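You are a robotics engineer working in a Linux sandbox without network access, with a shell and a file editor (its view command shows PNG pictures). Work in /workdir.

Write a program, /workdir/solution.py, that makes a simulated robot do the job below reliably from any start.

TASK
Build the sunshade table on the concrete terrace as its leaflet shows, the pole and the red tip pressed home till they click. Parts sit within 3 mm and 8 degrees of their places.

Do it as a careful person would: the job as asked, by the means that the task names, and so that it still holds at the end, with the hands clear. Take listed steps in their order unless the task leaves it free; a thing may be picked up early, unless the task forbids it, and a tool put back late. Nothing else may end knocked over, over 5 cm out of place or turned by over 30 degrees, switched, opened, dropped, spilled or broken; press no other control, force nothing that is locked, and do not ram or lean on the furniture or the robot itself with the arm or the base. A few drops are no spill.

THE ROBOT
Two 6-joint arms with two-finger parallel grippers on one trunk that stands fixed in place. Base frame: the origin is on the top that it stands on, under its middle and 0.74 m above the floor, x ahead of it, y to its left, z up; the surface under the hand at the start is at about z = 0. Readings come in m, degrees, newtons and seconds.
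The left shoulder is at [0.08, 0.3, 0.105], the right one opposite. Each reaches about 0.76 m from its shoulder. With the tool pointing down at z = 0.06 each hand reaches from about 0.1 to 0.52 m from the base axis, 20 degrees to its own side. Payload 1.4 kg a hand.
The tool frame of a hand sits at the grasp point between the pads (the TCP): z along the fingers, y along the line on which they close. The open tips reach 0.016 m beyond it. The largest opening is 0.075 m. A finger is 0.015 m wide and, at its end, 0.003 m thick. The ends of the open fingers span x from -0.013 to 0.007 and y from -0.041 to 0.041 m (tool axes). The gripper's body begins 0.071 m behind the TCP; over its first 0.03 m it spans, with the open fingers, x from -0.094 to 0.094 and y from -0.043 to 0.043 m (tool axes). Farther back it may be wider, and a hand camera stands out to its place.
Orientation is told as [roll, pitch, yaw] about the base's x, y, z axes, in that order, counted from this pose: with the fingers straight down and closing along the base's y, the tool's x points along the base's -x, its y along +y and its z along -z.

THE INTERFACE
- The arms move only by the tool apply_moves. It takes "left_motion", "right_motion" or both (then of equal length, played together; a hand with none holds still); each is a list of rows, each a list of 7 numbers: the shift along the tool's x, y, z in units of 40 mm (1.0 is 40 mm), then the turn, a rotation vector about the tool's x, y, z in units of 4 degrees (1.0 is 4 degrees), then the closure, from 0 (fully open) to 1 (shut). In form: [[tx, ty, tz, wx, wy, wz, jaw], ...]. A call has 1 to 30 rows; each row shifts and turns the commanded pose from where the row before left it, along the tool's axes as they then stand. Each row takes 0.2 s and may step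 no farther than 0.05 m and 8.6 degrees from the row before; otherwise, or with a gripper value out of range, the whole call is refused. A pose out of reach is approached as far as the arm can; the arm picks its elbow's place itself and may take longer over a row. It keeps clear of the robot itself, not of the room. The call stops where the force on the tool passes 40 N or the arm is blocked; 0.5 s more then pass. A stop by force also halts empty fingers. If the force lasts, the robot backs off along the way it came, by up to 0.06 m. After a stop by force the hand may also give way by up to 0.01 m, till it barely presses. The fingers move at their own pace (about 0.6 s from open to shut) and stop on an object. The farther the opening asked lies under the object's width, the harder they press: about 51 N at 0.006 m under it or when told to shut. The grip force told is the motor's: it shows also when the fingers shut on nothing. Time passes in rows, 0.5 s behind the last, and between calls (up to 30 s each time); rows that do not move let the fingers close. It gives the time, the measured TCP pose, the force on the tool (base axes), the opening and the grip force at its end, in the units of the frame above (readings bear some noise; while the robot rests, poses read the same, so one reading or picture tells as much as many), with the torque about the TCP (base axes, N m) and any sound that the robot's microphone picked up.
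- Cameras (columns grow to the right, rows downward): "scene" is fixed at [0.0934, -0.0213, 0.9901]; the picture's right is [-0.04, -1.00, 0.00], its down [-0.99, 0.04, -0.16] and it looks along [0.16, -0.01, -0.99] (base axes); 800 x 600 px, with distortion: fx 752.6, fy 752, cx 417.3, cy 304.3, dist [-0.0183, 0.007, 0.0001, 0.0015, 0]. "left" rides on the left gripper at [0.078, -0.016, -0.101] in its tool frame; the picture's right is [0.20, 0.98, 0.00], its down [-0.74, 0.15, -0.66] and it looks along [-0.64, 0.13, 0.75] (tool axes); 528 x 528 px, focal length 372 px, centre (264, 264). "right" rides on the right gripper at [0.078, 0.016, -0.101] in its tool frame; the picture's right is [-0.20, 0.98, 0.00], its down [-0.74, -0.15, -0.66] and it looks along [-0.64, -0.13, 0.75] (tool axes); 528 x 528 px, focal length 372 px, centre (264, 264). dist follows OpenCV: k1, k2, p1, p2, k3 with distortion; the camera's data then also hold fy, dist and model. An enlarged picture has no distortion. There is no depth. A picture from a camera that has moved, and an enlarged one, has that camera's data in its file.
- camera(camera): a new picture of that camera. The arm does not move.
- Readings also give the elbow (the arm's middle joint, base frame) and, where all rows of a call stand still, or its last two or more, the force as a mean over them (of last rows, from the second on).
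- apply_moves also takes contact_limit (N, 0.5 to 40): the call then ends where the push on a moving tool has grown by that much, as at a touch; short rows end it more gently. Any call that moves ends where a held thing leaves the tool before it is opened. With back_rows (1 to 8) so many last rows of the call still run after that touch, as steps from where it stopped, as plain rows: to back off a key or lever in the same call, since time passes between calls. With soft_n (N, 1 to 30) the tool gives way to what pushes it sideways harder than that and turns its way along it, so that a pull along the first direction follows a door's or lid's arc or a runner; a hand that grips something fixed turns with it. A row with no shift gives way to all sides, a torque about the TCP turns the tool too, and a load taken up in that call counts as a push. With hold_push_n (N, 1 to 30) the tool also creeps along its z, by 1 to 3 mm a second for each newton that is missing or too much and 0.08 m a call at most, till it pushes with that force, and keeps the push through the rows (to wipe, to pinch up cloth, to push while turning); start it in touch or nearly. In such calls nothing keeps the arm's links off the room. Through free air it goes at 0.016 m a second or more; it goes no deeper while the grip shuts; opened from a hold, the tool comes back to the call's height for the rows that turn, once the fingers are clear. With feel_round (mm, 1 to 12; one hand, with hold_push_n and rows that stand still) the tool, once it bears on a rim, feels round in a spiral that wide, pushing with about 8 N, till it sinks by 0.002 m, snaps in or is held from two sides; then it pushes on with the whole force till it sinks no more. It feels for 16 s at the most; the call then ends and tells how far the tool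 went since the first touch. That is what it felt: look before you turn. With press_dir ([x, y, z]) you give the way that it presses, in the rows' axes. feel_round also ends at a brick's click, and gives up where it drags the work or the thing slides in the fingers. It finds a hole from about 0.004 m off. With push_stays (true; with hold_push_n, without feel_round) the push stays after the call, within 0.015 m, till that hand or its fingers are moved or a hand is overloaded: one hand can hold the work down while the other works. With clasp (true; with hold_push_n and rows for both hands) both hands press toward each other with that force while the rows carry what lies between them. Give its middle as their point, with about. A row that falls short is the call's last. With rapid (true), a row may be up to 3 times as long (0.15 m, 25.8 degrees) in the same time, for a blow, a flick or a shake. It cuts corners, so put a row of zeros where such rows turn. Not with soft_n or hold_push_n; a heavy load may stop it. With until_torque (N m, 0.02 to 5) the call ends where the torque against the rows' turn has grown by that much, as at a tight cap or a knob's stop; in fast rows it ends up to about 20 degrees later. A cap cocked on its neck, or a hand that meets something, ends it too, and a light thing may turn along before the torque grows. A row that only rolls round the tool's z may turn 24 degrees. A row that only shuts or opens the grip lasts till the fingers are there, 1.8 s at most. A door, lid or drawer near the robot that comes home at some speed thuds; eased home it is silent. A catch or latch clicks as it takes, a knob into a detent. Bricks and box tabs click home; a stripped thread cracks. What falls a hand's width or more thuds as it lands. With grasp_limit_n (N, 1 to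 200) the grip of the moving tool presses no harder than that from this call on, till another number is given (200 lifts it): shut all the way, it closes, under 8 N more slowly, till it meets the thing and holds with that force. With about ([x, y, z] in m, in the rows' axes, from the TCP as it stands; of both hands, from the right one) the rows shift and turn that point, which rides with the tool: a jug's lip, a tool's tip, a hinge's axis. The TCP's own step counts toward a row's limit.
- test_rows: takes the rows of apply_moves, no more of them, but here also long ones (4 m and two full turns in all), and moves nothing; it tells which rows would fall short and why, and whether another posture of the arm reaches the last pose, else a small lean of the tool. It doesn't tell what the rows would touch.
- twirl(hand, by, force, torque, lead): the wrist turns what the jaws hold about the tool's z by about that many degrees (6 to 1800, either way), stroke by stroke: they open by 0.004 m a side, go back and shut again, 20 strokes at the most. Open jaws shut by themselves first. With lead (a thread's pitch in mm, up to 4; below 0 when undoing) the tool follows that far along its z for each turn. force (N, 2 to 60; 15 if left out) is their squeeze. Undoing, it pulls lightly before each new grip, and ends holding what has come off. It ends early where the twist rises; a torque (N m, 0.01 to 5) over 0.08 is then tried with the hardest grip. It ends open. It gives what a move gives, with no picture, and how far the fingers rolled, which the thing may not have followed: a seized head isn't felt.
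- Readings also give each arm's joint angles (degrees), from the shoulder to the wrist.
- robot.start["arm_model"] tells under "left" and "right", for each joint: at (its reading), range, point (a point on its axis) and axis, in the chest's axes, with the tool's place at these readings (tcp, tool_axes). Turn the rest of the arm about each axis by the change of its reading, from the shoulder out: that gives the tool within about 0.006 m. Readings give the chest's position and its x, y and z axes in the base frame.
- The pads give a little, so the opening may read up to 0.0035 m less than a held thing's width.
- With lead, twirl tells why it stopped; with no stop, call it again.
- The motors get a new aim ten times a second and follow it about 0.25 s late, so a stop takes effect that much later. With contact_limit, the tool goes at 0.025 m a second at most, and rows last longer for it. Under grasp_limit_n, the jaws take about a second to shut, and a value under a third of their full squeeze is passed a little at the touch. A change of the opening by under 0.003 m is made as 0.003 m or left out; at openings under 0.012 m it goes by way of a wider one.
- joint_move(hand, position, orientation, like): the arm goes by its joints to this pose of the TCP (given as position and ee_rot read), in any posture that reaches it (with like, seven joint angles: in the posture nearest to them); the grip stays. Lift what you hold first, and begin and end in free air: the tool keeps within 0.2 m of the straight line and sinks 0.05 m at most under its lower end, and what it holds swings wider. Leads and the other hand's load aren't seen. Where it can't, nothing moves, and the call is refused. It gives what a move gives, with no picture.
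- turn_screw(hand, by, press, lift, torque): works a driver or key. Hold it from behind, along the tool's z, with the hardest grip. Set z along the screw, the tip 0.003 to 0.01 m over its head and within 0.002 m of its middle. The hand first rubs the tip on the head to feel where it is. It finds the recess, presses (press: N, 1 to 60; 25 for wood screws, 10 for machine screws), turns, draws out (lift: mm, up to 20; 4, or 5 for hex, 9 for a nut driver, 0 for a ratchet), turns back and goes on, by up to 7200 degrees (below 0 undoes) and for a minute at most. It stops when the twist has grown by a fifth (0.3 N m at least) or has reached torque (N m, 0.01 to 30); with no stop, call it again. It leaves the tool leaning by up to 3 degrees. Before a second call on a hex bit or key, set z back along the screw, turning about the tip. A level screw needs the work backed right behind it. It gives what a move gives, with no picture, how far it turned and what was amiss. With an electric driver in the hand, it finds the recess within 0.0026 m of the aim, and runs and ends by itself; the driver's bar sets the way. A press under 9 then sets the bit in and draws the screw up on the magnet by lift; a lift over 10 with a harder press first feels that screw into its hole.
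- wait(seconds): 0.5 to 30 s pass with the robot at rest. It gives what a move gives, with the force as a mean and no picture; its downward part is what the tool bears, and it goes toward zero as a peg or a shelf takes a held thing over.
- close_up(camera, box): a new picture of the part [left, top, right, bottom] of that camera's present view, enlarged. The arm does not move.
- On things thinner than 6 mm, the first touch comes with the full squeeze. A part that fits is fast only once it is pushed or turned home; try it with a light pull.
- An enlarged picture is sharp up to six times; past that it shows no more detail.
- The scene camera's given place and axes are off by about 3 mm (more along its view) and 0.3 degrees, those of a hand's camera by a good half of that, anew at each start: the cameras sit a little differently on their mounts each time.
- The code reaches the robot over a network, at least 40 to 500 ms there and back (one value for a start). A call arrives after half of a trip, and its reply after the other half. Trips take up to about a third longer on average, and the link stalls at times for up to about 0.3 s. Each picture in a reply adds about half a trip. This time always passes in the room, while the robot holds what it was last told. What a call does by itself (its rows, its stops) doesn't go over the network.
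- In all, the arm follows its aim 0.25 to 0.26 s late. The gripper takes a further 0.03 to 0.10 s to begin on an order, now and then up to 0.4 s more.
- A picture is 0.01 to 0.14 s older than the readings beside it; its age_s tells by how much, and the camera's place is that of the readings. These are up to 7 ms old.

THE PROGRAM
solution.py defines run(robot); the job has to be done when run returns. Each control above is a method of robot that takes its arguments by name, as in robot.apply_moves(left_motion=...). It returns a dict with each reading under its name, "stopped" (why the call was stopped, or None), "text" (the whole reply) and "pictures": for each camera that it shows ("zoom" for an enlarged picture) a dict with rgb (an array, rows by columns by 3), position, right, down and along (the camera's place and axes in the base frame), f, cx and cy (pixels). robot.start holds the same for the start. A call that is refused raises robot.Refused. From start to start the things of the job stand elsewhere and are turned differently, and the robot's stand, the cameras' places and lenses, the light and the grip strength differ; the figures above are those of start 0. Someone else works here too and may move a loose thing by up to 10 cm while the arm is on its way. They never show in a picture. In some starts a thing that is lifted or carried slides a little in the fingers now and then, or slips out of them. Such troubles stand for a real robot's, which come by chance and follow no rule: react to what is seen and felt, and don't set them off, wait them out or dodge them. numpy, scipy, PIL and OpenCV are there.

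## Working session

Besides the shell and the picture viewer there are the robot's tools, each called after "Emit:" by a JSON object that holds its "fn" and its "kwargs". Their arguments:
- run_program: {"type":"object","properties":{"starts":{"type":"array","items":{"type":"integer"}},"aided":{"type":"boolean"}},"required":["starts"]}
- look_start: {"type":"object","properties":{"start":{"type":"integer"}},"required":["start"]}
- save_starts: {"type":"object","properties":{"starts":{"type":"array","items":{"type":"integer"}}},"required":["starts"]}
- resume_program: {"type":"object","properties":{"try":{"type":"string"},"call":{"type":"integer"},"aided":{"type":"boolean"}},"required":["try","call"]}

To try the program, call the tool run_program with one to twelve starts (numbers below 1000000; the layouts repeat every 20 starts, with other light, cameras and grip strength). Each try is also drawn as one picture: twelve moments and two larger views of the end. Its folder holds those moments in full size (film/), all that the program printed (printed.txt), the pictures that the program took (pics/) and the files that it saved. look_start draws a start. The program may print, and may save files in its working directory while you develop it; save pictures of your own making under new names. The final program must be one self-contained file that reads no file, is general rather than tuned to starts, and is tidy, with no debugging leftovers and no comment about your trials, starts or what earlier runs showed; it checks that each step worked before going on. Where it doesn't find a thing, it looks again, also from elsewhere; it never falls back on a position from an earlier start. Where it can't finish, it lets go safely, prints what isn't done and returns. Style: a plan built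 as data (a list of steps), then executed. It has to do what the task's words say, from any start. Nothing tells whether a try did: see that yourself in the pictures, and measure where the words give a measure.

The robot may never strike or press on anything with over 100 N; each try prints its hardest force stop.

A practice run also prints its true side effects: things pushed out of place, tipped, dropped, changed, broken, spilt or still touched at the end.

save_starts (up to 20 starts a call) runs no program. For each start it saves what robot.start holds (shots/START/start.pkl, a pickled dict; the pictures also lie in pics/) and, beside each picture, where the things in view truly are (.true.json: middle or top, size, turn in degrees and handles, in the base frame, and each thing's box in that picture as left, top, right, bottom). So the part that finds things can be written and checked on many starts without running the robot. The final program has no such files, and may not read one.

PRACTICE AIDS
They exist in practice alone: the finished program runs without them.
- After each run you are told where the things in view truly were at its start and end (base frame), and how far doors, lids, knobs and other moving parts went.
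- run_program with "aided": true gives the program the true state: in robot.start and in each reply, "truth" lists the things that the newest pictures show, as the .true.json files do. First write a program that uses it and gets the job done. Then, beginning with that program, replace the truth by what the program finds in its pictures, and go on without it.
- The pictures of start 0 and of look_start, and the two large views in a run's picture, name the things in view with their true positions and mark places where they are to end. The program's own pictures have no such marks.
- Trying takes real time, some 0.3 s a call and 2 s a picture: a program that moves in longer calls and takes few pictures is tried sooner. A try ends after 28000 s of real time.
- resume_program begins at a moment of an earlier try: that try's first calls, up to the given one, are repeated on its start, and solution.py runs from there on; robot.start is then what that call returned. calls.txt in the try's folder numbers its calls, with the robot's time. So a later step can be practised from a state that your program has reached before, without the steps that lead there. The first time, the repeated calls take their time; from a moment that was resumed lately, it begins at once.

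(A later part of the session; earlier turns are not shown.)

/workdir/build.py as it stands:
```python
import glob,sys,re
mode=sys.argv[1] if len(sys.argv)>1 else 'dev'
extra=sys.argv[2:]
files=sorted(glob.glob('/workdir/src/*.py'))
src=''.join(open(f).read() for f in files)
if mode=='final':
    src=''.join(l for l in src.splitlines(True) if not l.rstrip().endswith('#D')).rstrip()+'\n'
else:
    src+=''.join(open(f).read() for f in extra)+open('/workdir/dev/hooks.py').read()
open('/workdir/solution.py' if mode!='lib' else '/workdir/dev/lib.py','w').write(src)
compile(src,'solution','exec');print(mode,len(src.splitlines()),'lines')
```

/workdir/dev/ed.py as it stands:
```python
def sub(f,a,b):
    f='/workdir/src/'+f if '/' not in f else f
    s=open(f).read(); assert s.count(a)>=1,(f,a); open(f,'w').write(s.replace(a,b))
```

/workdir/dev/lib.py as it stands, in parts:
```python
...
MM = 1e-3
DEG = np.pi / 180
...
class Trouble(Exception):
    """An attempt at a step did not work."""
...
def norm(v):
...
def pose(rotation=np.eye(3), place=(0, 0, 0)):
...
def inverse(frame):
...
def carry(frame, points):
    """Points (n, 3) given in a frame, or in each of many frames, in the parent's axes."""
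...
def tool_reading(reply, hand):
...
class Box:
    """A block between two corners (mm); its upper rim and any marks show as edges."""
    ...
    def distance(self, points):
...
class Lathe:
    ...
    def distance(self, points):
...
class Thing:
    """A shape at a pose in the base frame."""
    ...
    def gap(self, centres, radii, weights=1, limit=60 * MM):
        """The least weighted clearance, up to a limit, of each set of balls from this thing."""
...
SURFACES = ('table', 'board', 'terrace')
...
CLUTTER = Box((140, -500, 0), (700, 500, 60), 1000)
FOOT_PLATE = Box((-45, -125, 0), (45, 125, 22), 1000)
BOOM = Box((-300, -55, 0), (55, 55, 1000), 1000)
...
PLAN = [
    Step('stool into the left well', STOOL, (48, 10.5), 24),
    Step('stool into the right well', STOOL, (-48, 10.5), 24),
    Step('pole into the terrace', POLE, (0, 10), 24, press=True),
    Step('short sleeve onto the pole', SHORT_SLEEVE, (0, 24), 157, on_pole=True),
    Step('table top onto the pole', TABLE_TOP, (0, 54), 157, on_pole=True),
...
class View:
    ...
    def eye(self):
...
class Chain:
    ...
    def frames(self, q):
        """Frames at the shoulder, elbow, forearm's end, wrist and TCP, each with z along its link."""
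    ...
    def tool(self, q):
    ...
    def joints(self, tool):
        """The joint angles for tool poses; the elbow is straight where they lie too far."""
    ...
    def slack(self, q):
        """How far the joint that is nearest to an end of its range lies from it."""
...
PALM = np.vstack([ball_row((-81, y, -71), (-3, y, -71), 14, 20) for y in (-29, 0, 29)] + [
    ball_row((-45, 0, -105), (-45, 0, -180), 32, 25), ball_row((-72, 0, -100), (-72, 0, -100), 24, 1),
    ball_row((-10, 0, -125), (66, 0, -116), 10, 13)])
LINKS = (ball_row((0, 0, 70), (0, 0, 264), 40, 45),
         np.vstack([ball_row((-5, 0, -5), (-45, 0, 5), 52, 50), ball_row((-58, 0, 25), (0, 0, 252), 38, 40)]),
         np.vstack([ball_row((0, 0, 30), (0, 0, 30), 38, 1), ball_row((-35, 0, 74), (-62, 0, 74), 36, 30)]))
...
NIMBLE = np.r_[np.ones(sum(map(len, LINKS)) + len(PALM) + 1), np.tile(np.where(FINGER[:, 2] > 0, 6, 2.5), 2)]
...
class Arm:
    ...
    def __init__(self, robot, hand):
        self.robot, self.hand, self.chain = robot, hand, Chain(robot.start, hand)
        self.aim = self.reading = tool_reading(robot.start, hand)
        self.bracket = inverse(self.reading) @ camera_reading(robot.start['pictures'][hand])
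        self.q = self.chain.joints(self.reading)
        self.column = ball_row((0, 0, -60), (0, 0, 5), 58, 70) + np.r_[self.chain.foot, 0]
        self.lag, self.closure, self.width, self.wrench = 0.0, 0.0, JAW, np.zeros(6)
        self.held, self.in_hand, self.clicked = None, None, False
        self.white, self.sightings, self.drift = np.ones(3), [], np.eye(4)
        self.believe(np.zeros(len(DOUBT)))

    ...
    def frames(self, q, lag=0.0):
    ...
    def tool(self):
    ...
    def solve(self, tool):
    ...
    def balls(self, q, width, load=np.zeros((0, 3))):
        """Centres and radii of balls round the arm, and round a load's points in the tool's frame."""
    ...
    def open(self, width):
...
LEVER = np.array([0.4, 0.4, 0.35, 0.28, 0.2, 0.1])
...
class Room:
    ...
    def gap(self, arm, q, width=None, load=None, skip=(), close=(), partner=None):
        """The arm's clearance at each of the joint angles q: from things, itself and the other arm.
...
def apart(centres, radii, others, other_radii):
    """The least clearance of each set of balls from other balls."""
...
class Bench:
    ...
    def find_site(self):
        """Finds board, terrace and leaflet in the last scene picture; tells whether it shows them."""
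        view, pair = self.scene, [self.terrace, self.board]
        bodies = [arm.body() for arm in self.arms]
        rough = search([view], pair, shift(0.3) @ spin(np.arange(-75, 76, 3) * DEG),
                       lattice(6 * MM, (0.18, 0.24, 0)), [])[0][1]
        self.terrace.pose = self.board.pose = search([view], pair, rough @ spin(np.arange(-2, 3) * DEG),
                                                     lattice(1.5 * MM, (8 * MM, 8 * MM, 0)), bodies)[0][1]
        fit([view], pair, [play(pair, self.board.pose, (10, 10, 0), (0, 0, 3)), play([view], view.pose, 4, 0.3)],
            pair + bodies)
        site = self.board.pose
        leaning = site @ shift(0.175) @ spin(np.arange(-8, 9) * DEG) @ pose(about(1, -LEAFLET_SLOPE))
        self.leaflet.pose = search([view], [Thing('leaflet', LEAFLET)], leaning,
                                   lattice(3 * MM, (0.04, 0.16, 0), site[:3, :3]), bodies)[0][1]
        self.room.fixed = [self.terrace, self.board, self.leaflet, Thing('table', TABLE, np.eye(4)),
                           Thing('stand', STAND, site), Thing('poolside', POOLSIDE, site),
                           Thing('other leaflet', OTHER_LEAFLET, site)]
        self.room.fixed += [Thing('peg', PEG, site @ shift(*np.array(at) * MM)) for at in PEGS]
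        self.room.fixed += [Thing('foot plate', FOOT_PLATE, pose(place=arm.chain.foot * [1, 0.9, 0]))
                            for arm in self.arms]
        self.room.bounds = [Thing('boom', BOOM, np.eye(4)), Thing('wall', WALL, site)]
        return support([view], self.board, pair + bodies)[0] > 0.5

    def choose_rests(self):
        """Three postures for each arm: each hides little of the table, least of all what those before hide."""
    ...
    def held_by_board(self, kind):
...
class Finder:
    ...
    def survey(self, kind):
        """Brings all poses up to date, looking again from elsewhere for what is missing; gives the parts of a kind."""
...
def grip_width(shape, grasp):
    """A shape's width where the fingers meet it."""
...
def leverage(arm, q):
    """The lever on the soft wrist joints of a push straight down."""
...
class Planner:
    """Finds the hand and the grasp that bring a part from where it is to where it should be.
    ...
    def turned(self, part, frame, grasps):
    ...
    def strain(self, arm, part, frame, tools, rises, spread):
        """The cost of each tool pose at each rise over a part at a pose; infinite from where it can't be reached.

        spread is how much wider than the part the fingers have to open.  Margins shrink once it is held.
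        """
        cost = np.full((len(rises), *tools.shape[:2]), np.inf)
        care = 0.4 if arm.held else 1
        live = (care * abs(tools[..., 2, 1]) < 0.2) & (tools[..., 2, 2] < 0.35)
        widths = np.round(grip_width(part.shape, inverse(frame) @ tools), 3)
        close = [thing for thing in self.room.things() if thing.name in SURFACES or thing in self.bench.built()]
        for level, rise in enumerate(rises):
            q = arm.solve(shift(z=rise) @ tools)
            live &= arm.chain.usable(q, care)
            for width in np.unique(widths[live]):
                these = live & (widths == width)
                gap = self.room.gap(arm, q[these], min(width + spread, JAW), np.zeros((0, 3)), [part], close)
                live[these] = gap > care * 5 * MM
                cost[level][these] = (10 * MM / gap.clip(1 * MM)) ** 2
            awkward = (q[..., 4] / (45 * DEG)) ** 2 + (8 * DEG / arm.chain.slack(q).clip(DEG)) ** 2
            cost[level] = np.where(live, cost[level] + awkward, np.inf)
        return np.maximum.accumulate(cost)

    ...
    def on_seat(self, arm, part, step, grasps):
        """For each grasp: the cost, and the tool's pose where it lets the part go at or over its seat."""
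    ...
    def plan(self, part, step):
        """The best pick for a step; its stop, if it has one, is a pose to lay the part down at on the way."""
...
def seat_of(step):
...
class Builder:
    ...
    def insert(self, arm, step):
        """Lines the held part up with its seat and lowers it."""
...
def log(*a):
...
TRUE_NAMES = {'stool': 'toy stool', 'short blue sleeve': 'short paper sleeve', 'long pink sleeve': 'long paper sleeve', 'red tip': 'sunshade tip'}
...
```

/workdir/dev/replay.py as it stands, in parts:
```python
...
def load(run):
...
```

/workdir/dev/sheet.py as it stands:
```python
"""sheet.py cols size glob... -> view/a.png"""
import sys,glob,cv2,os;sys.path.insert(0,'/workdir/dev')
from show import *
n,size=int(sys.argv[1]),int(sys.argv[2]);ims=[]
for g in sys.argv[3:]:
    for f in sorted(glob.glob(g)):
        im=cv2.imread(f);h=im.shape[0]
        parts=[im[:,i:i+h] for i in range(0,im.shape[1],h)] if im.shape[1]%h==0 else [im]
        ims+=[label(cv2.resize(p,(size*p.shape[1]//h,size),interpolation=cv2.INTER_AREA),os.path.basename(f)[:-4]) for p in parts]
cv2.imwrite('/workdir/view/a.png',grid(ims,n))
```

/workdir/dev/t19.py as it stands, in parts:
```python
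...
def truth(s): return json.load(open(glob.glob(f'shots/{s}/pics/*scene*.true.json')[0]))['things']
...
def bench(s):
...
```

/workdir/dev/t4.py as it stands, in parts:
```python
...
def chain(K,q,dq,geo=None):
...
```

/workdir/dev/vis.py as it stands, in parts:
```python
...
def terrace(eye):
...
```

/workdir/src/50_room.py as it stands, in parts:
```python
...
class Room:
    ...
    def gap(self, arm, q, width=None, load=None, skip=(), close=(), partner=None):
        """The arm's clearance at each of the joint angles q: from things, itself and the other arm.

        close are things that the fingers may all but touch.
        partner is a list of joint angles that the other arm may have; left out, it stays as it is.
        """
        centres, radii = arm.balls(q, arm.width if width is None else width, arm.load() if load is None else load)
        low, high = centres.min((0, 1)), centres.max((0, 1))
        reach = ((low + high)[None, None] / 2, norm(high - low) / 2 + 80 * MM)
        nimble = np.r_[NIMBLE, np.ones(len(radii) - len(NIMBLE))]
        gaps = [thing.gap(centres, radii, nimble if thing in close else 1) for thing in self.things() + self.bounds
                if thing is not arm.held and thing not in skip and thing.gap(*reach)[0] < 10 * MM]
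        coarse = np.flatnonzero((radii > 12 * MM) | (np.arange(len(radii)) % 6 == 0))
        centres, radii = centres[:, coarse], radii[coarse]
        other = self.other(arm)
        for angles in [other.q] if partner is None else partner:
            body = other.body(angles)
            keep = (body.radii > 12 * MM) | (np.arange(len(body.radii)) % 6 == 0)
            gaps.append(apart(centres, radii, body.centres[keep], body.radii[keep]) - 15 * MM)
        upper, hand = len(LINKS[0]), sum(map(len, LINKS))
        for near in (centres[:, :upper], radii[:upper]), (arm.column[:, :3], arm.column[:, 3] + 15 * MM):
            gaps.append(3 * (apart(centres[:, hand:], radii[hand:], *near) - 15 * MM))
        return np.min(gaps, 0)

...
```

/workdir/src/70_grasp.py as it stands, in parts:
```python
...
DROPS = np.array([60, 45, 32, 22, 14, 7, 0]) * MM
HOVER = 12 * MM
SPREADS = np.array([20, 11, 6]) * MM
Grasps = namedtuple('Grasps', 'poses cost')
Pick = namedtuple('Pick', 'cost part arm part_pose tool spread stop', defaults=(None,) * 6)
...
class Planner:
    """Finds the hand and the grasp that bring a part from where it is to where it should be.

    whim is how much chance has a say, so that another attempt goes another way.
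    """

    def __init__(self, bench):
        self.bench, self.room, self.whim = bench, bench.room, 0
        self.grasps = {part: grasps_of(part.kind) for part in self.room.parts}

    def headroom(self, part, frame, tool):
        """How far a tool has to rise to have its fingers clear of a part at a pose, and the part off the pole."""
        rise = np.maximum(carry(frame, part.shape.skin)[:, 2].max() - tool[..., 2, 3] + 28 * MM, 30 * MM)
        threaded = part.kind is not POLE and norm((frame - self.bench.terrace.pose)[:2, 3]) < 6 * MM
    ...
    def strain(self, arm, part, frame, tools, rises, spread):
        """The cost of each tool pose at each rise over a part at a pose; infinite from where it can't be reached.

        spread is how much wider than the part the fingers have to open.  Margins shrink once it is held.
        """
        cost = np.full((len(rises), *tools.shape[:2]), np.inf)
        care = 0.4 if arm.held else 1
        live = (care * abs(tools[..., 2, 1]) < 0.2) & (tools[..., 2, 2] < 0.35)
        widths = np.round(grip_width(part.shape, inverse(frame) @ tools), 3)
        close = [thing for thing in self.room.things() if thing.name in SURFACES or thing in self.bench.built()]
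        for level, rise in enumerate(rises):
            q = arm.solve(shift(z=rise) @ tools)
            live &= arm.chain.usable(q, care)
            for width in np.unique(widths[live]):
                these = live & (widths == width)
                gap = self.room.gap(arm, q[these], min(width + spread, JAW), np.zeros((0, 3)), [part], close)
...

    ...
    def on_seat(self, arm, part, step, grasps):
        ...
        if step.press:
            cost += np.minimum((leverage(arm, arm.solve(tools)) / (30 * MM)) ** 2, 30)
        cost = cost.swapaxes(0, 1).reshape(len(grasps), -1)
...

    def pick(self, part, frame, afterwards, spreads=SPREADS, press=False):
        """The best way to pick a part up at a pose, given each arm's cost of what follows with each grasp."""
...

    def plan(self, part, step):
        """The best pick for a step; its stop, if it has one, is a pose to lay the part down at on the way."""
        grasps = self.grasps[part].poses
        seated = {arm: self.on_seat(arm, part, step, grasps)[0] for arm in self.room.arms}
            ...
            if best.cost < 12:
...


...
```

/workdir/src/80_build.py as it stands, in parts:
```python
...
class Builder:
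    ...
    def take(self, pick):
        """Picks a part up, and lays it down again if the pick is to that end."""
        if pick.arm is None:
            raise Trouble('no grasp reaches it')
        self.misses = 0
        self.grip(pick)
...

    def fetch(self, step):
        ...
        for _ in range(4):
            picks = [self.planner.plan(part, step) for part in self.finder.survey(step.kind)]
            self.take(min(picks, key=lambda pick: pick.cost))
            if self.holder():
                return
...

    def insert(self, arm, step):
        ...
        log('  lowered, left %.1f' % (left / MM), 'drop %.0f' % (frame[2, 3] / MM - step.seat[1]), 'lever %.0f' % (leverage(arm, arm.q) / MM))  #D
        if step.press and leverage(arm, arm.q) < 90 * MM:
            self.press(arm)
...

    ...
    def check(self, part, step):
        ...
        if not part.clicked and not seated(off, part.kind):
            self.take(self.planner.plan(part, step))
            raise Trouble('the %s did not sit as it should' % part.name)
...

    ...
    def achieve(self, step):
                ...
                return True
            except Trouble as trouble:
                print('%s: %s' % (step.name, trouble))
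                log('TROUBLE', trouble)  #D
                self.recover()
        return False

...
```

```bash
cd /workdir && cat > dev/t27.py <<'E'
import sys,re;sys.path.insert(0,'dev')
from t19 import *
np.set_printoptions(precision=0,suppress=True,linewidth=200)
bad,good=pickle.load(open('/tmp/bg.pkl','rb'))
b=bench(2);arm=b.arms[1]
up,hand=len(LINKS[0]),sum(map(len,LINKS));fore=up+len(LINKS[1])
from replay import load
st,calls=load('runs/018_start2')
B=np.array([x[0] for x in bad]+[arm.chain.joints(tool_reading(calls[i][2],'right')) for i in (709,725,741)]);G=np.array(good)
def mine(q):
    c,r=arm.balls(q,.03);col=(arm.column[:,:3],arm.column[:,3]+15*MM);ua=(c[:,:up],r[:up])
    return np.min([3*(apart(c[:,hand:],r[hand:],*ua)-15*MM),3*(apart(c[:,hand:],r[hand:],*col)-15*MM),b.room.bounds[0].gap(c,r),b.room.fixed[-1].gap(c,r),b.room.fixed[3].gap(c,r)],0)
g=mine(B);print((g>2*MM).sum(),'bad pass my test; good pass',(mine(G)>2*MM).sum(),len(G))
for q,gg in zip(B[g>2*MM],g[g>2*MM]):
    c,r=arm.balls(q[None],.03);c=c[0];cam=c[hand+len(PALM)]
    d=b.room.fixed[-1].shape.distance(carry(inverse(b.room.fixed[-1].pose),c))-r;j=d.argmin()
    print(q/DEG,'%.0f'%(gg*1e3),'cam',cam*1e3,'nearest to plate',j-hand,c[j]*1e3,r[j]*1e3,'%.0f'%(d[j]*1e3))
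Gp=G[mine(G)>2*MM];c,r=arm.balls(Gp,.03);cam=c[:,hand+len(PALM)]
d=b.room.fixed[-1].gap(cam[:,None],r[hand+len(PALM)],limit=1)
for j in np.argsort(d)[:12]: print('good',Gp[j]/DEG,cam[j]*1e3,'%.0f'%(d[j]*1e3))
E
python3 dev/t27.py
```

```text
9 bad pass my test; good pass 1251 2241
[ 35. -21. 131.  74. -16.  52.] 5 cam [  63. -147.  175.] nearest to plate 62 [ 106. -178.   29.] 2.0 5
[ 64.   6. 113.  93.   4. -27.] 20 cam [ 146. -233.  205.] nearest to plate 28 [ 119. -216.   53.] 2.0 32
[ 69. -17. 123.  82.  10.  58.] 6 cam [  -2. -157.  147.] nearest to plate 30 [  90. -166.   30.] 2.0 6
[ 71. -20. 137.  16. -27.  -7.] 3 cam [  84. -147.   60.] nearest to plate 27 [  84. -147.   60.] 20.0 18
[ 67. -13. 119.  83. -20. -72.] 11 cam [ 191. -225.  137.] nearest to plate 63 [ 110. -147.   34.] 2.0 11
[-78.  23. 108.  93.   2.  54.] 3 cam [ 208. -447.  130.] nearest to plate 62 [ 101. -401.   27.] 2.0 6
[ 74. -29. 137.  36.  14.  16.] 23 cam [  56. -178.   74.] nearest to plate 27 [  56. -178.   74.] 20.0 32
[ 74. -30. 137.  36.  14.  17.] 25 cam [  56. -176.   74.] nearest to plate 27 [  56. -176.   74.] 20.0 32
[ 74. -28. 137.  36.  14.  16.] 23 cam [  57. -176.   73.] nearest to plate 27 [  57. -176.   73.] 20.0 31
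good [ 58. -40. 153.  11.  -4.  21.] [  69. -161.   46.] 4
good [ 48. -15. 132.  65.  44.  64.] [ 108. -170.   47.] 5
good [ 56. -38. 150.  14.  -4.  20.] [  77. -159.   54.] 12
good [ 47. -13. 129.  66.  42.  62.] [ 112. -167.   55.] 14
good [ 70. -13. 145. -12. -24.  14.] [  61. -107.   36.] 20
good [ 45. -12. 127.  67.  41.  59.] [ 117. -164.   64.] 23
good [ 69. -19. 135.  19. -26.  -6.] [  92. -145.   66.] 24
good [ 67. -11. 142.  -9. -23.  13.] [  72. -103.   41.] 26
good [ 85. -44. 140.  50.  67.  52.] [  80. -156.   69.] 27
good [ 82. -26. 137.  25.  16.  21.] [  39. -136.   70.] 28
good [ 66. -17. 132.  22. -25.  -6.] [ 100. -143.   73.] 31
good [ 65. -10. 139.  -5. -22.  13.] [ 84. -99.  45.] 31
```

```bash
cd /workdir && cat > /tmp/e4.py <<'E'
import sys;sys.path.insert(0,'dev')
from ed import sub
sub('src/25_kit.py',"FOOT_PLATE = Box((-45, -125, 0), (45, 125, 22), 1000)","ARM_FOOT = Box((-50, -130, 0), (50, 130, 58), 1000)")
sub('src/60_setup.py',"""[Thing('foot plate', FOOT_PLATE, pose(place=arm.chain.foot * [1, 0.9, 0]))
                            for arm in self.arms]""","""[Thing('foot', ARM_FOOT, pose(place=arm.chain.foot * [1, 0.9, 0])) for arm in self.arms]""")
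sub('src/42_arm.py',"self.white, self.sightings, self.drift = np.ones(3), [], np.eye(4)","self.white, self.sightings, self.drift, self.stops = np.ones(3), [], np.eye(4), []")
sub('src/42_arm.py',"""                self.aim = self.reading
                raise""","""                self.aim = self.reading
                self.stops.append(self.q)
                raise""")
sub('src/70_grasp.py',"""            cost[level] = np.where(live""","""            awkward += sum(20 * np.exp(-(norm((q - stop) * LEVER) / 0.07) ** 2) for stop in arm.stops)
            cost[level] = np.where(live""")
E
python3 /tmp/e4.py; python3 build.py lib
cat > dev/t20.py <<'E'
import sys;sys.path.insert(0,'dev')
from t19 import *
import lib
lib.log=lambda *a:None
P=pickle.load(open('dev/poses.pkl','rb'))
def describe(pl,p,st,pk):
    o='%s%s %.0f t%.0f'%('/' if abs(p.pose[2,2])<.5 else '',pk.arm.hand[0],pk.cost,np.arccos(-pk.tool[2,2])/DEG)
    if pk.stop is not None:
        o+=' VIA'+('^' if pk.stop[2,2]>.5 else '')
        p.pose=pk.stop;pk=pl.plan(p,st)
        return o+' '+(describe(pl,p,st,pk) if pk.arm else 'FAIL')
    G=inverse(pk.part_pose)@pk.tool;c,t=pl.on_seat(pk.arm,p,st,G[None])
    if st.press: o+=' L%.0f'%(leverage(pk.arm,pk.arm.solve(t[0]))/MM)
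    elif st.on_pole: o+=' d%.0f'%((t[0]@inverse(G))[2,3]/MM-st.seat[1])
    return o
for s in map(int,sys.argv[1:]):
    b=bench(s);b.choose_rests()
    for a in b.arms: a.q=b.rests[a][0]
    parts=b.room.parts
    have=list(P[s])
    for p in parts:
        c=[h for h in have if h[0]==TRUE_NAMES.get(p.name,p.name)] or [h for h in P[(s+20)%40] if h[0]==TRUE_NAMES.get(p.name,p.name)]
        if c: p.pose=c[0][1]; have=[h for h in have if h is not c[0]]
        if p.kind.holder: p.pose=b.held_by_board(p.kind)
    pl=Planner(b);out=[];t0=time.time()
    for p,st in zip(parts,PLAN):
        if p.pose is None: out.append('-')
        else:
            pk=pl.plan(p,st)
            out.append(describe(pl,p,st,pk) if pk.arm else 'FAIL')
        p.seat=seat_of(st);p.pose=b.terrace.pose@p.seat
    print(s,' | '.join(out),'%.0fs'%(time.time()-t0),flush=True)
E
export OMP_NUM_THREADS=1 OPENBLAS_NUM_THREADS=1
(timeout 560 python3 dev/t20.py 0 1 2 3 4 5 6 7 8 9 > /tmp/a.txt 2>&1 &  timeout 560 python3 dev/t20.py 10 11 12 13 14 15 16 17 18 19 > /tmp/b.txt 2>&1; wait); cat /tmp/a.txt /tmp/b.txt
```

```text
lib 2000 lines
0 l 1 t8 | /r 8 t4 VIA /r 4 t26 | l 4 t15 L20 | l 4 t30 d7 | l 4 t30 d0 | r 2 t30 d0 | r 1 t30 d0 | r 1 t23 d0 | /l 19 t38 L108 20s
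1 l 1 t8 | /l 11 t4 VIA /l 5 t41 | l 5 t23 L46 | r 3 t30 d0 | l 5 t45 d14 | r 2 t30 d0 | r 1 t30 d0 | r 1 t23 d0 | /l 23 t30 L129 21s
2 l 1 t8 | r 0 t8 | l 5 t22 L40 | l 4 t38 d-0 | r 3 t23 d-0 | r 3 t45 d-0 | r 1 t23 d-0 | r 1 t23 d-0 | /r 27 t18 VIA /r 19 t38 L109 32s
3 /l 9 t19 VIA /l 2 t34 | r 1 t8 | l 4 t15 L20 | l 6 t52 d22 | l 5 t30 d32 | l 2 t23 d0 | r 1 t30 d0 | r 1 t23 d0 | /l 24 t0 VIA /l 19 t38 L109 32s
4 r 1 t15 | r 1 t8 | l 5 t22 L42 | r 4 t38 d0 | r 5 t30 d32 | l 2 t30 d0 | r 1 t30 d0 | r 1 t23 d0 | /l 24 t0 VIA /l 19 t38 L112 27s
5 /r 10 t4 VIA /r 5 t49 | /r 5 t28 | l 5 t22 L39 | l 4 t30 d7 | l 4 t30 d0 | r 2 t30 d0 | r 1 t30 d0 | r 1 t23 d0 | /r 28 t18 VIA /r 20 t38 L112 37s
6 r 1 t7 | r 1 t8 | l 3 t15 L20 | l 3 t22 d0 | l 3 t22 d0 | l 3 t23 d0 | l 1 t23 d0 | r 1 t23 d0 | /l 29 t10 VIA /l 22 t30 L124 30s
7 r 1 t8 | r 1 t0 | l 3 t15 L20 | l 3 t22 d0 | l 3 t22 d0 | r 2 t30 d0 | l 1 t23 d0 | r 1 t23 d0 | /l 25 t12 VIA /l 18 t38 L108 35s
8 l 1 t8 | r 1 t15 | l 3 t15 L20 | l 3 t30 d0 | l 3 t22 d0 | l 2 t30 d0 | l 1 t23 d0 | r 1 t30 d0 | /l 29 t0 VIA /l 19 t38 L109 36s
9 r 1 t15 | /r 9 t19 VIA /r 3 t26 | l 5 t22 L46 | l 4 t30 d-0 | l 5 t45 d14 | l 2 t30 d-0 | r 1 t30 d-0 | r 1 t23 d-0 | /r 24 t8 VIA /r 19 t38 L108 33s
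10 r 1 t8 | r 1 t30 | r 5 t22 L38 | r 6 t45 d32 | r 4 t23 d-0 | r 2 t23 d-0 | r 1 t23 d-0 | r 1 t23 d-0 | /r 32 t38 VIA /r 22 t30 L124 29s
11 r 1 t15 | /l 11 t11 VIA /l 2 t34 | l 4 t15 L20 | l 4 t38 d-0 | l 4 t30 d-0 | l 2 t30 d-0 | r 1 t30 d-0 | l 1 t23 d-0 | /l 33 t12 VIA /l 19 t38 L108 33s
12 r 1 t8 | r 1 t8 | l 7 t23 L51 | /l 6 t30 d0 | r 3 t23 d0 | l 2 t30 d0 | r 1 t23 d0 | r 1 t23 d0 | /r 23 t30 L124 18s
13 r 1 t8 | r 0 t8 | l 6 t23 L51 | l 6 t45 d32 | r 3 t22 d-0 | r 2 t30 d-0 | r 1 t23 d-0 | r 1 t23 d-0 | /l 23 t30 L126 17s
14 r 1 t8 | r 1 t8 | l 6 t23 L51 | r 4 t22 d-0 | r 3 t22 d-0 | r 2 t38 d-0 | r 1 t23 d-0 | r 1 t23 d-0 | /l 27 t0 VIA /l 21 t38 L120 29s
15 r 1 t15 | /l 11 t4 VIA /l 5 t41 | l 5 t22 L42 | l 4 t30 d-0 | r 4 t23 d-0 | l 2 t30 d-0 | r 1 t30 d-0 | r 1 t23 d-0 | /l 24 t0 VIA /l 19 t38 L112 31s
16 l 1 t15 | r 1 t8 | l 4 t15 L20 | l 4 t38 d0 | l 5 t45 d14 | l 2 t23 d0 | r 1 t30 d0 | r 1 t23 d0 | /l 24 t0 VIA /l 19 t38 L108 29s
17 /r 11 t19 VIA /l 3 t41 | r 0 t8 | l 5 t22 L41 | l 4 t30 d14 | r 3 t22 d-0 | r 2 t30 d-0 | r 1 t23 d-0 | l 4 t45 d-0 | FAIL 33s
18 r 1 t8 | /r 6 t41 | l 7 t23 L51 | r 4 t30 d0 | r 3 t23 d0 | r 2 t30 d0 | r 1 t23 d0 | r 1 t23 d0 | /r 25 t30 L124 22s
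19 /r 9 t19 VIA /r 3 t26 | FAIL | l 7 t23 L51 | l 6 t45 d32 | r 3 t22 d-0 | r 2 t38 d-0 | r 1 t23 d-0 | r 1 t23 d-0 | /l 28 t10 VIA /l 21 t38 L120 47s
```

```bash
cd /workdir && cat > /tmp/e5.py <<'E'
import sys;sys.path.insert(0,'dev')
from ed import sub
sub('src/70_grasp.py',"cost += np.minimum((leverage(arm, arm.solve(tools)) / (30 * MM)) ** 2, 30)","""lever = leverage(arm, arm.solve(tools))
            cost += np.where(lever < PRESS_LEVER, (lever / (30 * MM)) ** 2, 40)""")
sub('src/70_grasp.py',"HOVER = 12 * MM\n","HOVER = 12 * MM\nPRESS_LEVER = 85 * MM\n")
sub('src/80_build.py',"leverage(arm, arm.q) < 90 * MM","leverage(arm, arm.q) < PRESS_LEVER + 10 * MM")
E
python3 /tmp/e5.py; python3 build.py lib
sed -i 's/        if p.pose is None: out.append/        if ONLY and p.kind.name not in ONLY: pass\n        elif p.pose is None: out.append/; s/^P=pickle/import os;ONLY=[x for x in os.environ.get("ONLY","").split(",") if x]\nP=pickle/' dev/t20.py
export OMP_NUM_THREADS=1 OPENBLAS_NUM_THREADS=1 ONLY="red tip"
(timeout 560 python3 dev/t20.py 0 1 2 3 4 5 6 7 8 9 > /tmp/a.txt 2>&1 &  timeout 560 python3 dev/t20.py 10 11 12 13 14 15 16 17 18 19 > /tmp/b.txt 2>&1; wait); cat /tmp/a.txt /tmp/b.txt
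python3 - <<'E'
import sys;sys.path.insert(0,'dev')
from t19 import *
for s in range(20):
    print(s,[(t['name'][-5:],(np.array(t['centre'])*1e3).round().tolist(),t['tilt'],t.get('turn',t.get('yaw'))) for t in truth(s) if t['name'] in('sunshade tip','concrete terrace') or (s in(17,19) and t['name'] in S)])
E
```

```text
lib 2002 lines
0 /l 41 t0 L240 8s
1 /l 41 t0 L240 8s
2 /l 49 t18 VIA /l 41 t0 L240 31s
3 /l 41 t0 L240 10s
4 /l 41 t0 L240 7s
5 /r 48 t23 VIA /r 41 t0 L240 30s
6 /l 44 t12 L229 8s
7 /l 48 t12 VIA /r 41 t8 L232 26s
8 /l 46 t15 L221 8s
9 /r 41 t8 L232 11s
10 /r 50 t38 VIA /r 41 t8 L232 25s
11 /l 50 t18 L220 17s
12 /l 41 t0 L240 11s
13 /l 41 t0 L240 7s
14 /l 41 t0 L240 9s
15 /l 41 t0 L240 9s
16 /l 45 t23 L171 8s
17 FAIL 17s
18 /l 42 t0 L240 9s
19 /r 43 t12 L233 10s
0 [('e tip', [241.0, 262.0, 13.0], 90, 106.0), ('rrace', [330.0, 20.0, 15.0], 0, -90.0)]
1 [('e tip', [241.0, 229.0, 13.0], 90, -140.0), ('rrace', [330.0, -30.0, 15.0], 0, -90.0)]
2 [('e tip', [154.0, -78.0, 7.0], 90, 142.0), ('rrace', [280.0, -30.0, 15.0], 0, -90.0)]
3 [('e tip', [231.0, 142.0, 13.0], 90, 108.0), ('rrace', [330.0, 20.0, 15.0], 0, -90.0)]
4 [('e tip', [343.0, 309.0, 7.0], 90, -107.0), ('rrace', [330.0, -30.0, 15.0], 0, -90.0)]
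5 [('e tip', [237.0, -41.0, 13.0], 90, -140.0), ('rrace', [330.0, 20.0, 15.0], 0, -90.0)]
6 [('e tip', [370.0, 287.0, 7.0], 90, 107.0), ('rrace', [230.0, 20.0, 15.0], 0, -90.0)]
7 [('e tip', [145.0, 87.0, 13.0], 90, 17.0), ('rrace', [230.0, 20.0, 15.0], 0, -90.0)]
8 [('e tip', [307.0, 266.0, 13.0], 90, 47.0), ('rrace', [330.0, 70.0, 15.0], 0, -90.0)]
9 [('e tip', [243.0, 22.0, 13.0], 90, 126.0), ('rrace', [330.0, -30.0, 15.0], 0, -90.0)]
10 [('e tip', [313.0, -183.0, 13.0], 90, 53.0), ('rrace', [361.0, -106.0, 15.0], 0, -45.0)]
11 [('e tip', [373.0, 304.0, 13.0], 90, 159.0), ('rrace', [330.0, 20.0, 15.0], 0, -90.0)]
12 [('e tip', [250.0, 141.0, 13.0], 90, 146.0), ('rrace', [330.0, -80.0, 15.0], 0, -90.0)]
13 [('e tip', [367.0, 254.0, 7.0], 90, 79.0), ('rrace', [330.0, -80.0, 15.0], 0, -90.0)]
14 [('e tip', [316.0, 115.0, 13.0], 90, 67.0), ('rrace', [330.0, -80.0, 15.0], 0, -90.0)]
15 [('e tip', [221.0, 162.0, 13.0], 90, -57.0), ('rrace', [330.0, -30.0, 15.0], 0, -90.0)]
16 [('e tip', [362.0, 341.0, 7.0], 90, 115.0), ('rrace', [330.0, 20.0, 15.0], 0, -90.0)]
17 [('stool', [133.0, 13.0, 13.0], 86, -92.0), ('stool', [180.0, -90.0, 25.0], 0, 86.0), ('leeve', [185.0, 90.0, 21.0], 0, 74.0), ('e top', [330.0, 120.0, 15.0], 0, -90.0), ('leeve', [185.0, 160.0, 31.0], 0, 149.0), ('anopy', [330.0, -197.0, 27.0], 0, -90.0), (' pole', [335.0, 212.0, 84.0], 0, 90.0), ('e tip', [159.0, 240.0, 8.0], 107, -162.0), ('rrace', [280.0, -30.0, 15.0], 0, -90.0)]
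18 [('e tip', [335.0, 128.0, 13.0], 90, -155.0), ('rrace', [330.0, -80.0, 15.0], 0, -90.0)]
19 [('stool', [193.0, -211.0, 13.0], 86, -67.0), ('stool', [187.0, -346.0, 13.0], 86, 101.0), ('leeve', [440.0, 150.0, 21.0], 0, 160.0), ('e top', [380.0, 70.0, 15.0], 0, -90.0), ('leeve', [207.0, 229.0, 25.0], 0, 179.0), ('anopy', [380.0, -247.0, 27.0], 0, -90.0), ('anopy', [319.0, -375.0, 20.0], 0, 82.0), (' pole', [385.0, 162.0, 84.0], 0, 90.0), ('e tip', [209.0, 25.0, 7.0], 90, 74.0), ('rrace', [330.0, -80.0, 15.0], 0, -90.0)]
```

```bash
cd /workdir && cat > /tmp/e6.py <<'E'
import sys;sys.path.insert(0,'dev')
from ed import sub
sub('src/70_grasp.py',"""lever = leverage(arm, arm.solve(tools))
            cost += np.where(lever < PRESS_LEVER, (lever / (30 * MM)) ** 2, 40)""","cost += (leverage(arm, arm.solve(tools)) / (30 * MM)) ** 2")
sub('src/70_grasp.py',"PRESS_LEVER = 85 * MM","PRESS_LEVER = 140 * MM")
sub('src/80_build.py',"PRESS_LEVER + 10 * MM","PRESS_LEVER")
E
python3 /tmp/e6.py; python3 build.py lib; ls shots/17/pics shots/19/pics; python3 dev/sheet.py 2 800 shots/17/pics/*scene.png shots/19/pics/*scene.png
```

```text
lib 2001 lines
shots/17/pics:
000_left.json
000_left.png
000_left.true.json
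000_right.json
000_right.png
000_right.true.json
000_scene.json
000_scene.png
000_scene.true.json

shots/19/pics:
000_left.json
000_left.png
000_left.true.json
000_right.json
000_right.png
000_right.true.json
000_scene.json
000_scene.png
000_scene.true.json
```

View /workdir/view/a.png

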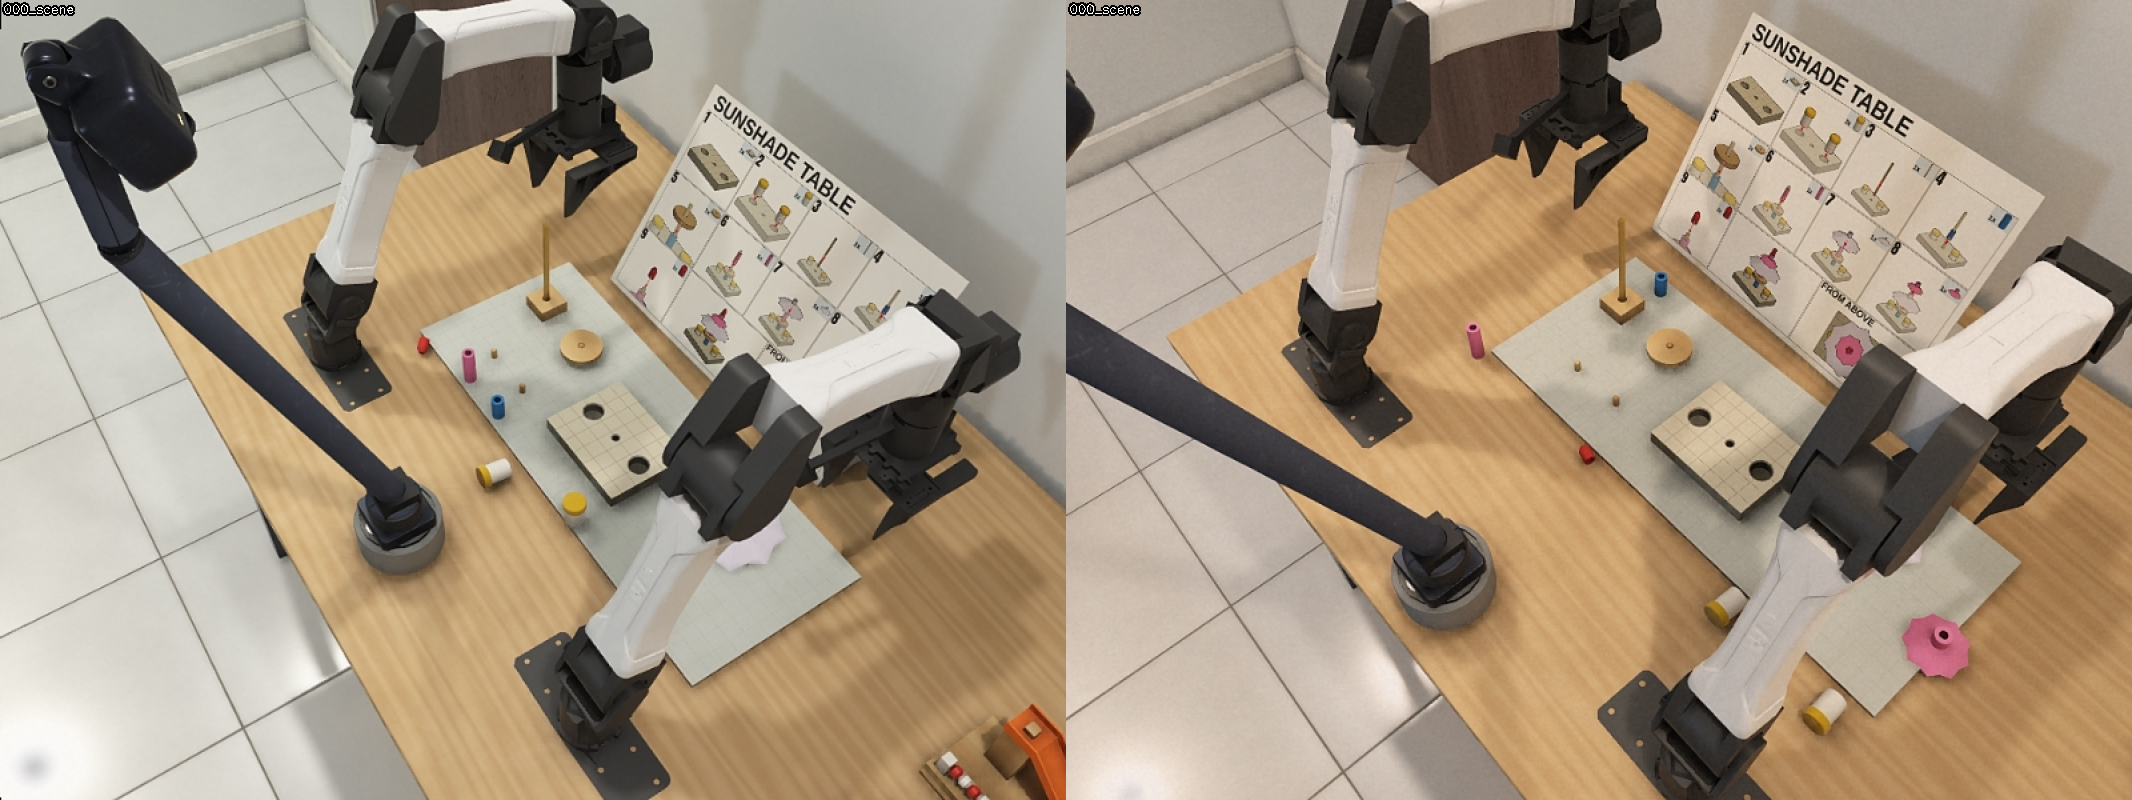

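```bash
cd /workdir && cat > dev/t28.py <<'E'
import sys;sys.path.insert(0,'dev')
from t19 import *
import lib
P=pickle.load(open('dev/poses.pkl','rb'))
np.set_printoptions(precision=0,suppress=True,linewidth=200)
for s,name,k,ai in ((17,'sunshade tip',0,0),(19,'toy stool',1,1),(17,'sunshade tip',0,1)):
    b=bench(s);b.choose_rests()
    for a in b.arms: a.q=b.rests[a][0]
    arm=b.arms[ai];p=[p for p in b.room.parts if TRUE_NAMES.get(p.name)==name][0]
    p.pose=[h for h in P[s] if h[0]==name][k][1];print(s,p.middle*1e3,p.pose[:3,2]*100)
    pl=Planner(b);G=pl.grasps[p].poses;T=pl.turned(p,p.pose,G).reshape(-1,4,4)
    T=T[(abs(T[:,2,1])<.35)&(T[:,2,2]<-.3)]
    q=arm.solve(T);sl=arm.chain.slack(q);w=norm(arm.chain.frames(q)[3][:,:2,3]-arm.chain.foot[:2])
    ok=(sl>0)&(q[:,1]>-52*DEG)&(abs(q[:,4])<77*DEG)
    T,q,sl,w=T[ok],q[ok],sl[ok],w[ok]
    c,r=arm.balls(q,grip_width(p.shape,G[0])+6*MM);up,hand=len(LINKS[0]),sum(map(len,LINKS))
    nim=np.r_[NIMBLE]
    col=3*(apart(c[:,hand:],r[hand:],arm.column[:,:3],arm.column[:,3]+15*MM)-15*MM);ua=3*(apart(c[:,hand:],r[hand:],c[:,:up],r[:up])-15*MM)
    gs={t.name+str(i):t.gap(c,r,nim if t.name in SURFACES else 1) for i,t in enumerate(b.room.fixed+b.room.bounds)}
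    allg=np.array(list(gs.values()));names=list(gs)
    score=np.min([col,ua,allg.min(0),(sl/DEG-2)*MM,w-.095],0)
    print('limits',arm.chain.low/DEG,arm.chain.high/DEG)
    for j in np.argsort(-score)[:8]: print(q[j]/DEG,'slack %.0f w %.0f col %.0f ua %.0f %s %.1f'%(sl[j]/DEG,w[j]*1e3,col[j]*1e3,ua[j]*1e3,names[allg[:,j].argmin()],allg[:,j].min()*1e3),'y',T[j,2,1].round(2),'tilt %.0f'%(np.arccos(-T[j,2,2])/DEG))
E
python3 dev/t28.py
```

```text
17 [153. 239.   8.] [ 48.  83. -29.]
limits [-173.  -88.   12.  -74.  -88. -112.] [148. 118. 161. 102.  88. 112.]
[ -52.  -17.  131.   85.  -23. -110.] slack 2 w 149 col -10 ua 139 board1 -4.1 y 0.17 tilt 29
[ -6. -16. 132.  77.   4. -63.] slack 24 w 156 col -11 ua 163 board1 -7.7 y 0.17 tilt 14
[-57. -18. 132.  78.  -1.  66.] slack 24 w 154 col -11 ua 165 foot10 -5.8 y -0.17 tilt 11
[ -43.  -21.  132.   83.  -18. -100.] slack 12 w 144 col -11 ua 157 board1 -4.2 y 0.17 tilt 22
[  1. -11. 131.  77.   9. -56.] slack 25 w 166 col -4 ua 161 board1 -12.4 y 0.17 tilt 20
[-39. -23. 132.  80.  11.  84.] slack 22 w 143 col -13 ua 170 board1 -6.7 y -0.17 tilt 14
[-23. -23. 132.  79.  -7. -80.] slack 23 w 144 col -13 ua 171 board1 -1.8 y 0.17 tilt 11
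[ -49.   -8.  126.   87.  -22. -104.] slack 8 w 175 col 35 ua 164 board1 -12.8 y 0.33 tilt 33
19 [ 184. -348.   13.] [-100.    0.    7.]
limits [-148.  -88.   12.  -74.  -88. -112.] [173. 118. 161. 102.  88. 112.]
[-11.  13. 113.  80.   5. -10.] slack 22 w 250 col 32 ua 4 table3 10.5 y 0.0 tilt 27
[-10.  20. 109.  84.   6.  -9.] slack 17 w 267 col 85 ua 28 board1 0.8 y 0.0 tilt 34
[-26.   8. 116.  82.  -9. -30.] slack 20 w 232 col 16 ua 16 table3 0.7 y 0.34 tilt 27
[-23.  15. 113.  85.  -7. -29.] slack 17 w 248 col 60 ua 31 table3 -2.2 y 0.34 tilt 33
[-16.  19. 111.  86.   1. -18.] slack 16 w 255 col 64 ua 16 board1 -3.3 y 0.17 tilt 35
[-18.  11. 115.  82.  -1. -20.] slack 20 w 239 col 23 ua -6 table3 15.3 y 0.17 tilt 28
[-18.   7. 116.  78.  -3. -20.] slack 24 w 239 col 9 ua 7 table3 -6.3 y 0.17 tilt 21
[ -5.  12. 114.  79.  12.  -1.] slack 22 w 246 col 14 ua -4 table3 -8.5 y -0.17 tilt 28
17 [153. 239.   8.] [ 48.  83. -29.]
limits [-148.  -88.   12.  -74.  -88. -112.] [173. 118. 161. 102.  88. 112.]
[79. 45. 54. 52.  2. 24.] slack 42 w 491 col 962 ua 621 board1 -4.1 y 0.17 tilt 29
[78. 54. 36. 67. -1. 23.] slack 24 w 513 col 982 ua 568 board1 -4.2 y 0.17 tilt 22
[80. 39. 68. 38.  6. 24.] slack 56 w 470 col 944 ua 647 board1 -4.4 y 0.17 tilt 36
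[82. 34. 79. 24. 10. 25.] slack 67 w 451 col 934 ua 665 board1 -4.9 y 0.17 tilt 44
[83. 41. 62. 43. 13. 19.] slack 50 w 480 col 944 ua 639 board1 -7.7 y 0.0 tilt 35
[81. 60. 24. 77.  7. 20.] slack 12 w 524 col 992 ua 494 boom12 -9.4 y 0.0 tilt 21
[82. 49. 47. 58. 10. 20.] slack 35 w 502 col 968 ua 607 boom12 -10.7 y 0.0 tilt 28
[83. 32. 88. 11. 14. 24.] slack 73 w 433 col 922 ua 676 foot10 -10.8 y 0.17 tilt 51
```

```bash
cd /workdir && cat > /tmp/e7.py <<'E'
import sys;sys.path.insert(0,'dev')
from ed import sub
sub('src/70_grasp.py',"""    whim is how much chance has a say, so that another attempt goes another way.
""","""    whim is how much chance has a say, so that another attempt goes another way.
    care is the share of the usual margins that is kept; it is less where nothing else will do.
""")
sub('src/70_grasp.py',"self.bench, self.room, self.whim = bench, bench.room, 0","self.bench, self.room, self.whim, self.care = bench, bench.room, 0, 1")
sub('src/70_grasp.py',"""        care = 0.4 if arm.held else 1
""","""        care = min(self.care, 0.4 if arm.held else 1)
""")
sub('src/70_grasp.py',"""    def plan(self, part, step):
        \"\"\"The best pick for a step; its stop, if it has one, is a pose to lay the part down at on the way.\"\"\"
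""","""    def plan(self, parts, step):
        \"\"\"The best pick of one of some parts for a step.\"\"\"
        for self.care in 1, 0.4, 0.1:
            best = min((self.way_for(part, step) for part in parts), key=lambda pick: pick.cost)
            if best.arm:
                return best
        raise Trouble('no grasp reaches the %s' % step.kind.name)

    def way_for(self, part, step):
        \"\"\"The best pick of a part; its stop, if it has one, is a pose to lay the part down at on the way.\"\"\"
""")
sub('src/80_build.py',"""        if pick.arm is None:
            raise Trouble('no grasp reaches it')
""","")
sub('src/80_build.py',"""            picks = [self.planner.plan(part, step) for part in self.finder.survey(step.kind)]
            self.take(min(picks, key=lambda pick: pick.cost))
""","""            self.take(self.planner.plan(self.finder.survey(step.kind), step))
""")
sub('src/80_build.py',"self.take(self.planner.plan(part, step))","self.take(self.planner.plan([part], step))")
sub('src/50_room.py',"""        for near in (centres[:, :upper], radii[:upper]), (arm.column[:, :3], arm.column[:, 3] + 15 * MM):
            gaps.append(3 * (apart(centres[:, hand:], radii[hand:], *near) - 15 * MM))""","""        for near in (centres[:, :upper], radii[:upper] + 6 * MM), (arm.column[:, :3], arm.column[:, 3] + 30 * MM):
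            gaps.append(3 * apart(centres[:, hand:], radii[hand:], *near))""")
sub('src/80_build.py',"""            except Trouble as trouble:
                print('%s: %s' % (step.name, trouble))
                log('TROUBLE', trouble)  #D
""","""            except (Trouble, ValueError) as trouble:
                print('%s: %s' % (step.name, trouble))
                log('TROUBLE', trouble if isinstance(trouble, Trouble) else traceback.format_exc())  #D
""")
sub('dev/t20.py',"p.pose=pk.stop;pk=pl.plan(p,st)","p.pose=pk.stop;pk=plan(pl,p,st)")
sub('dev/t20.py',"            pk=pl.plan(p,st)","            pk=plan(pl,p,st)")
sub('dev/t20.py',"def describe(","def plan(pl,p,st):\n    try: return pl.plan([p],st)\n    except Trouble: return Pick(np.inf)\ndef describe(")
sub('dev/t20.py',"    if pk.stop is not None:","    if pl.care<1: o+=' care%.1f'%pl.care\n    if pk.stop is not None:")
E
python3 /tmp/e7.py; python3 build.py lib;export OMP_NUM_THREADS=1 OPENBLAS_NUM_THREADS=1
(timeout 560 python3 dev/t20.py 17 > /tmp/a.txt 2>&1 &  timeout 560 python3 dev/t20.py 19 > /tmp/b.txt 2>&1; wait); cat /tmp/a.txt /tmp/b.txt; python3 build.py dev
```

```text
lib 2007 lines
17 /r 11 t19 VIA /l 3 t41 | r 0 t8 | l 5 t22 L41 | l 4 t30 d14 | r 3 t22 d-0 | r 2 t30 d-0 | r 1 t23 d-0 | r 3 t30 d-0 | FAIL 166s
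19 /r 9 t19 VIA /r 3 t26 | /r 10 t28 VIA /r 2 t34 | l 7 t23 L51 | l 6 t45 d32 | r 3 t22 d-0 | r 2 t38 d-0 | r 1 t23 d-0 | r 1 t23 d-0 | /l 28 t10 VIA /l 21 t38 L120 48s
dev 2007 lines
```

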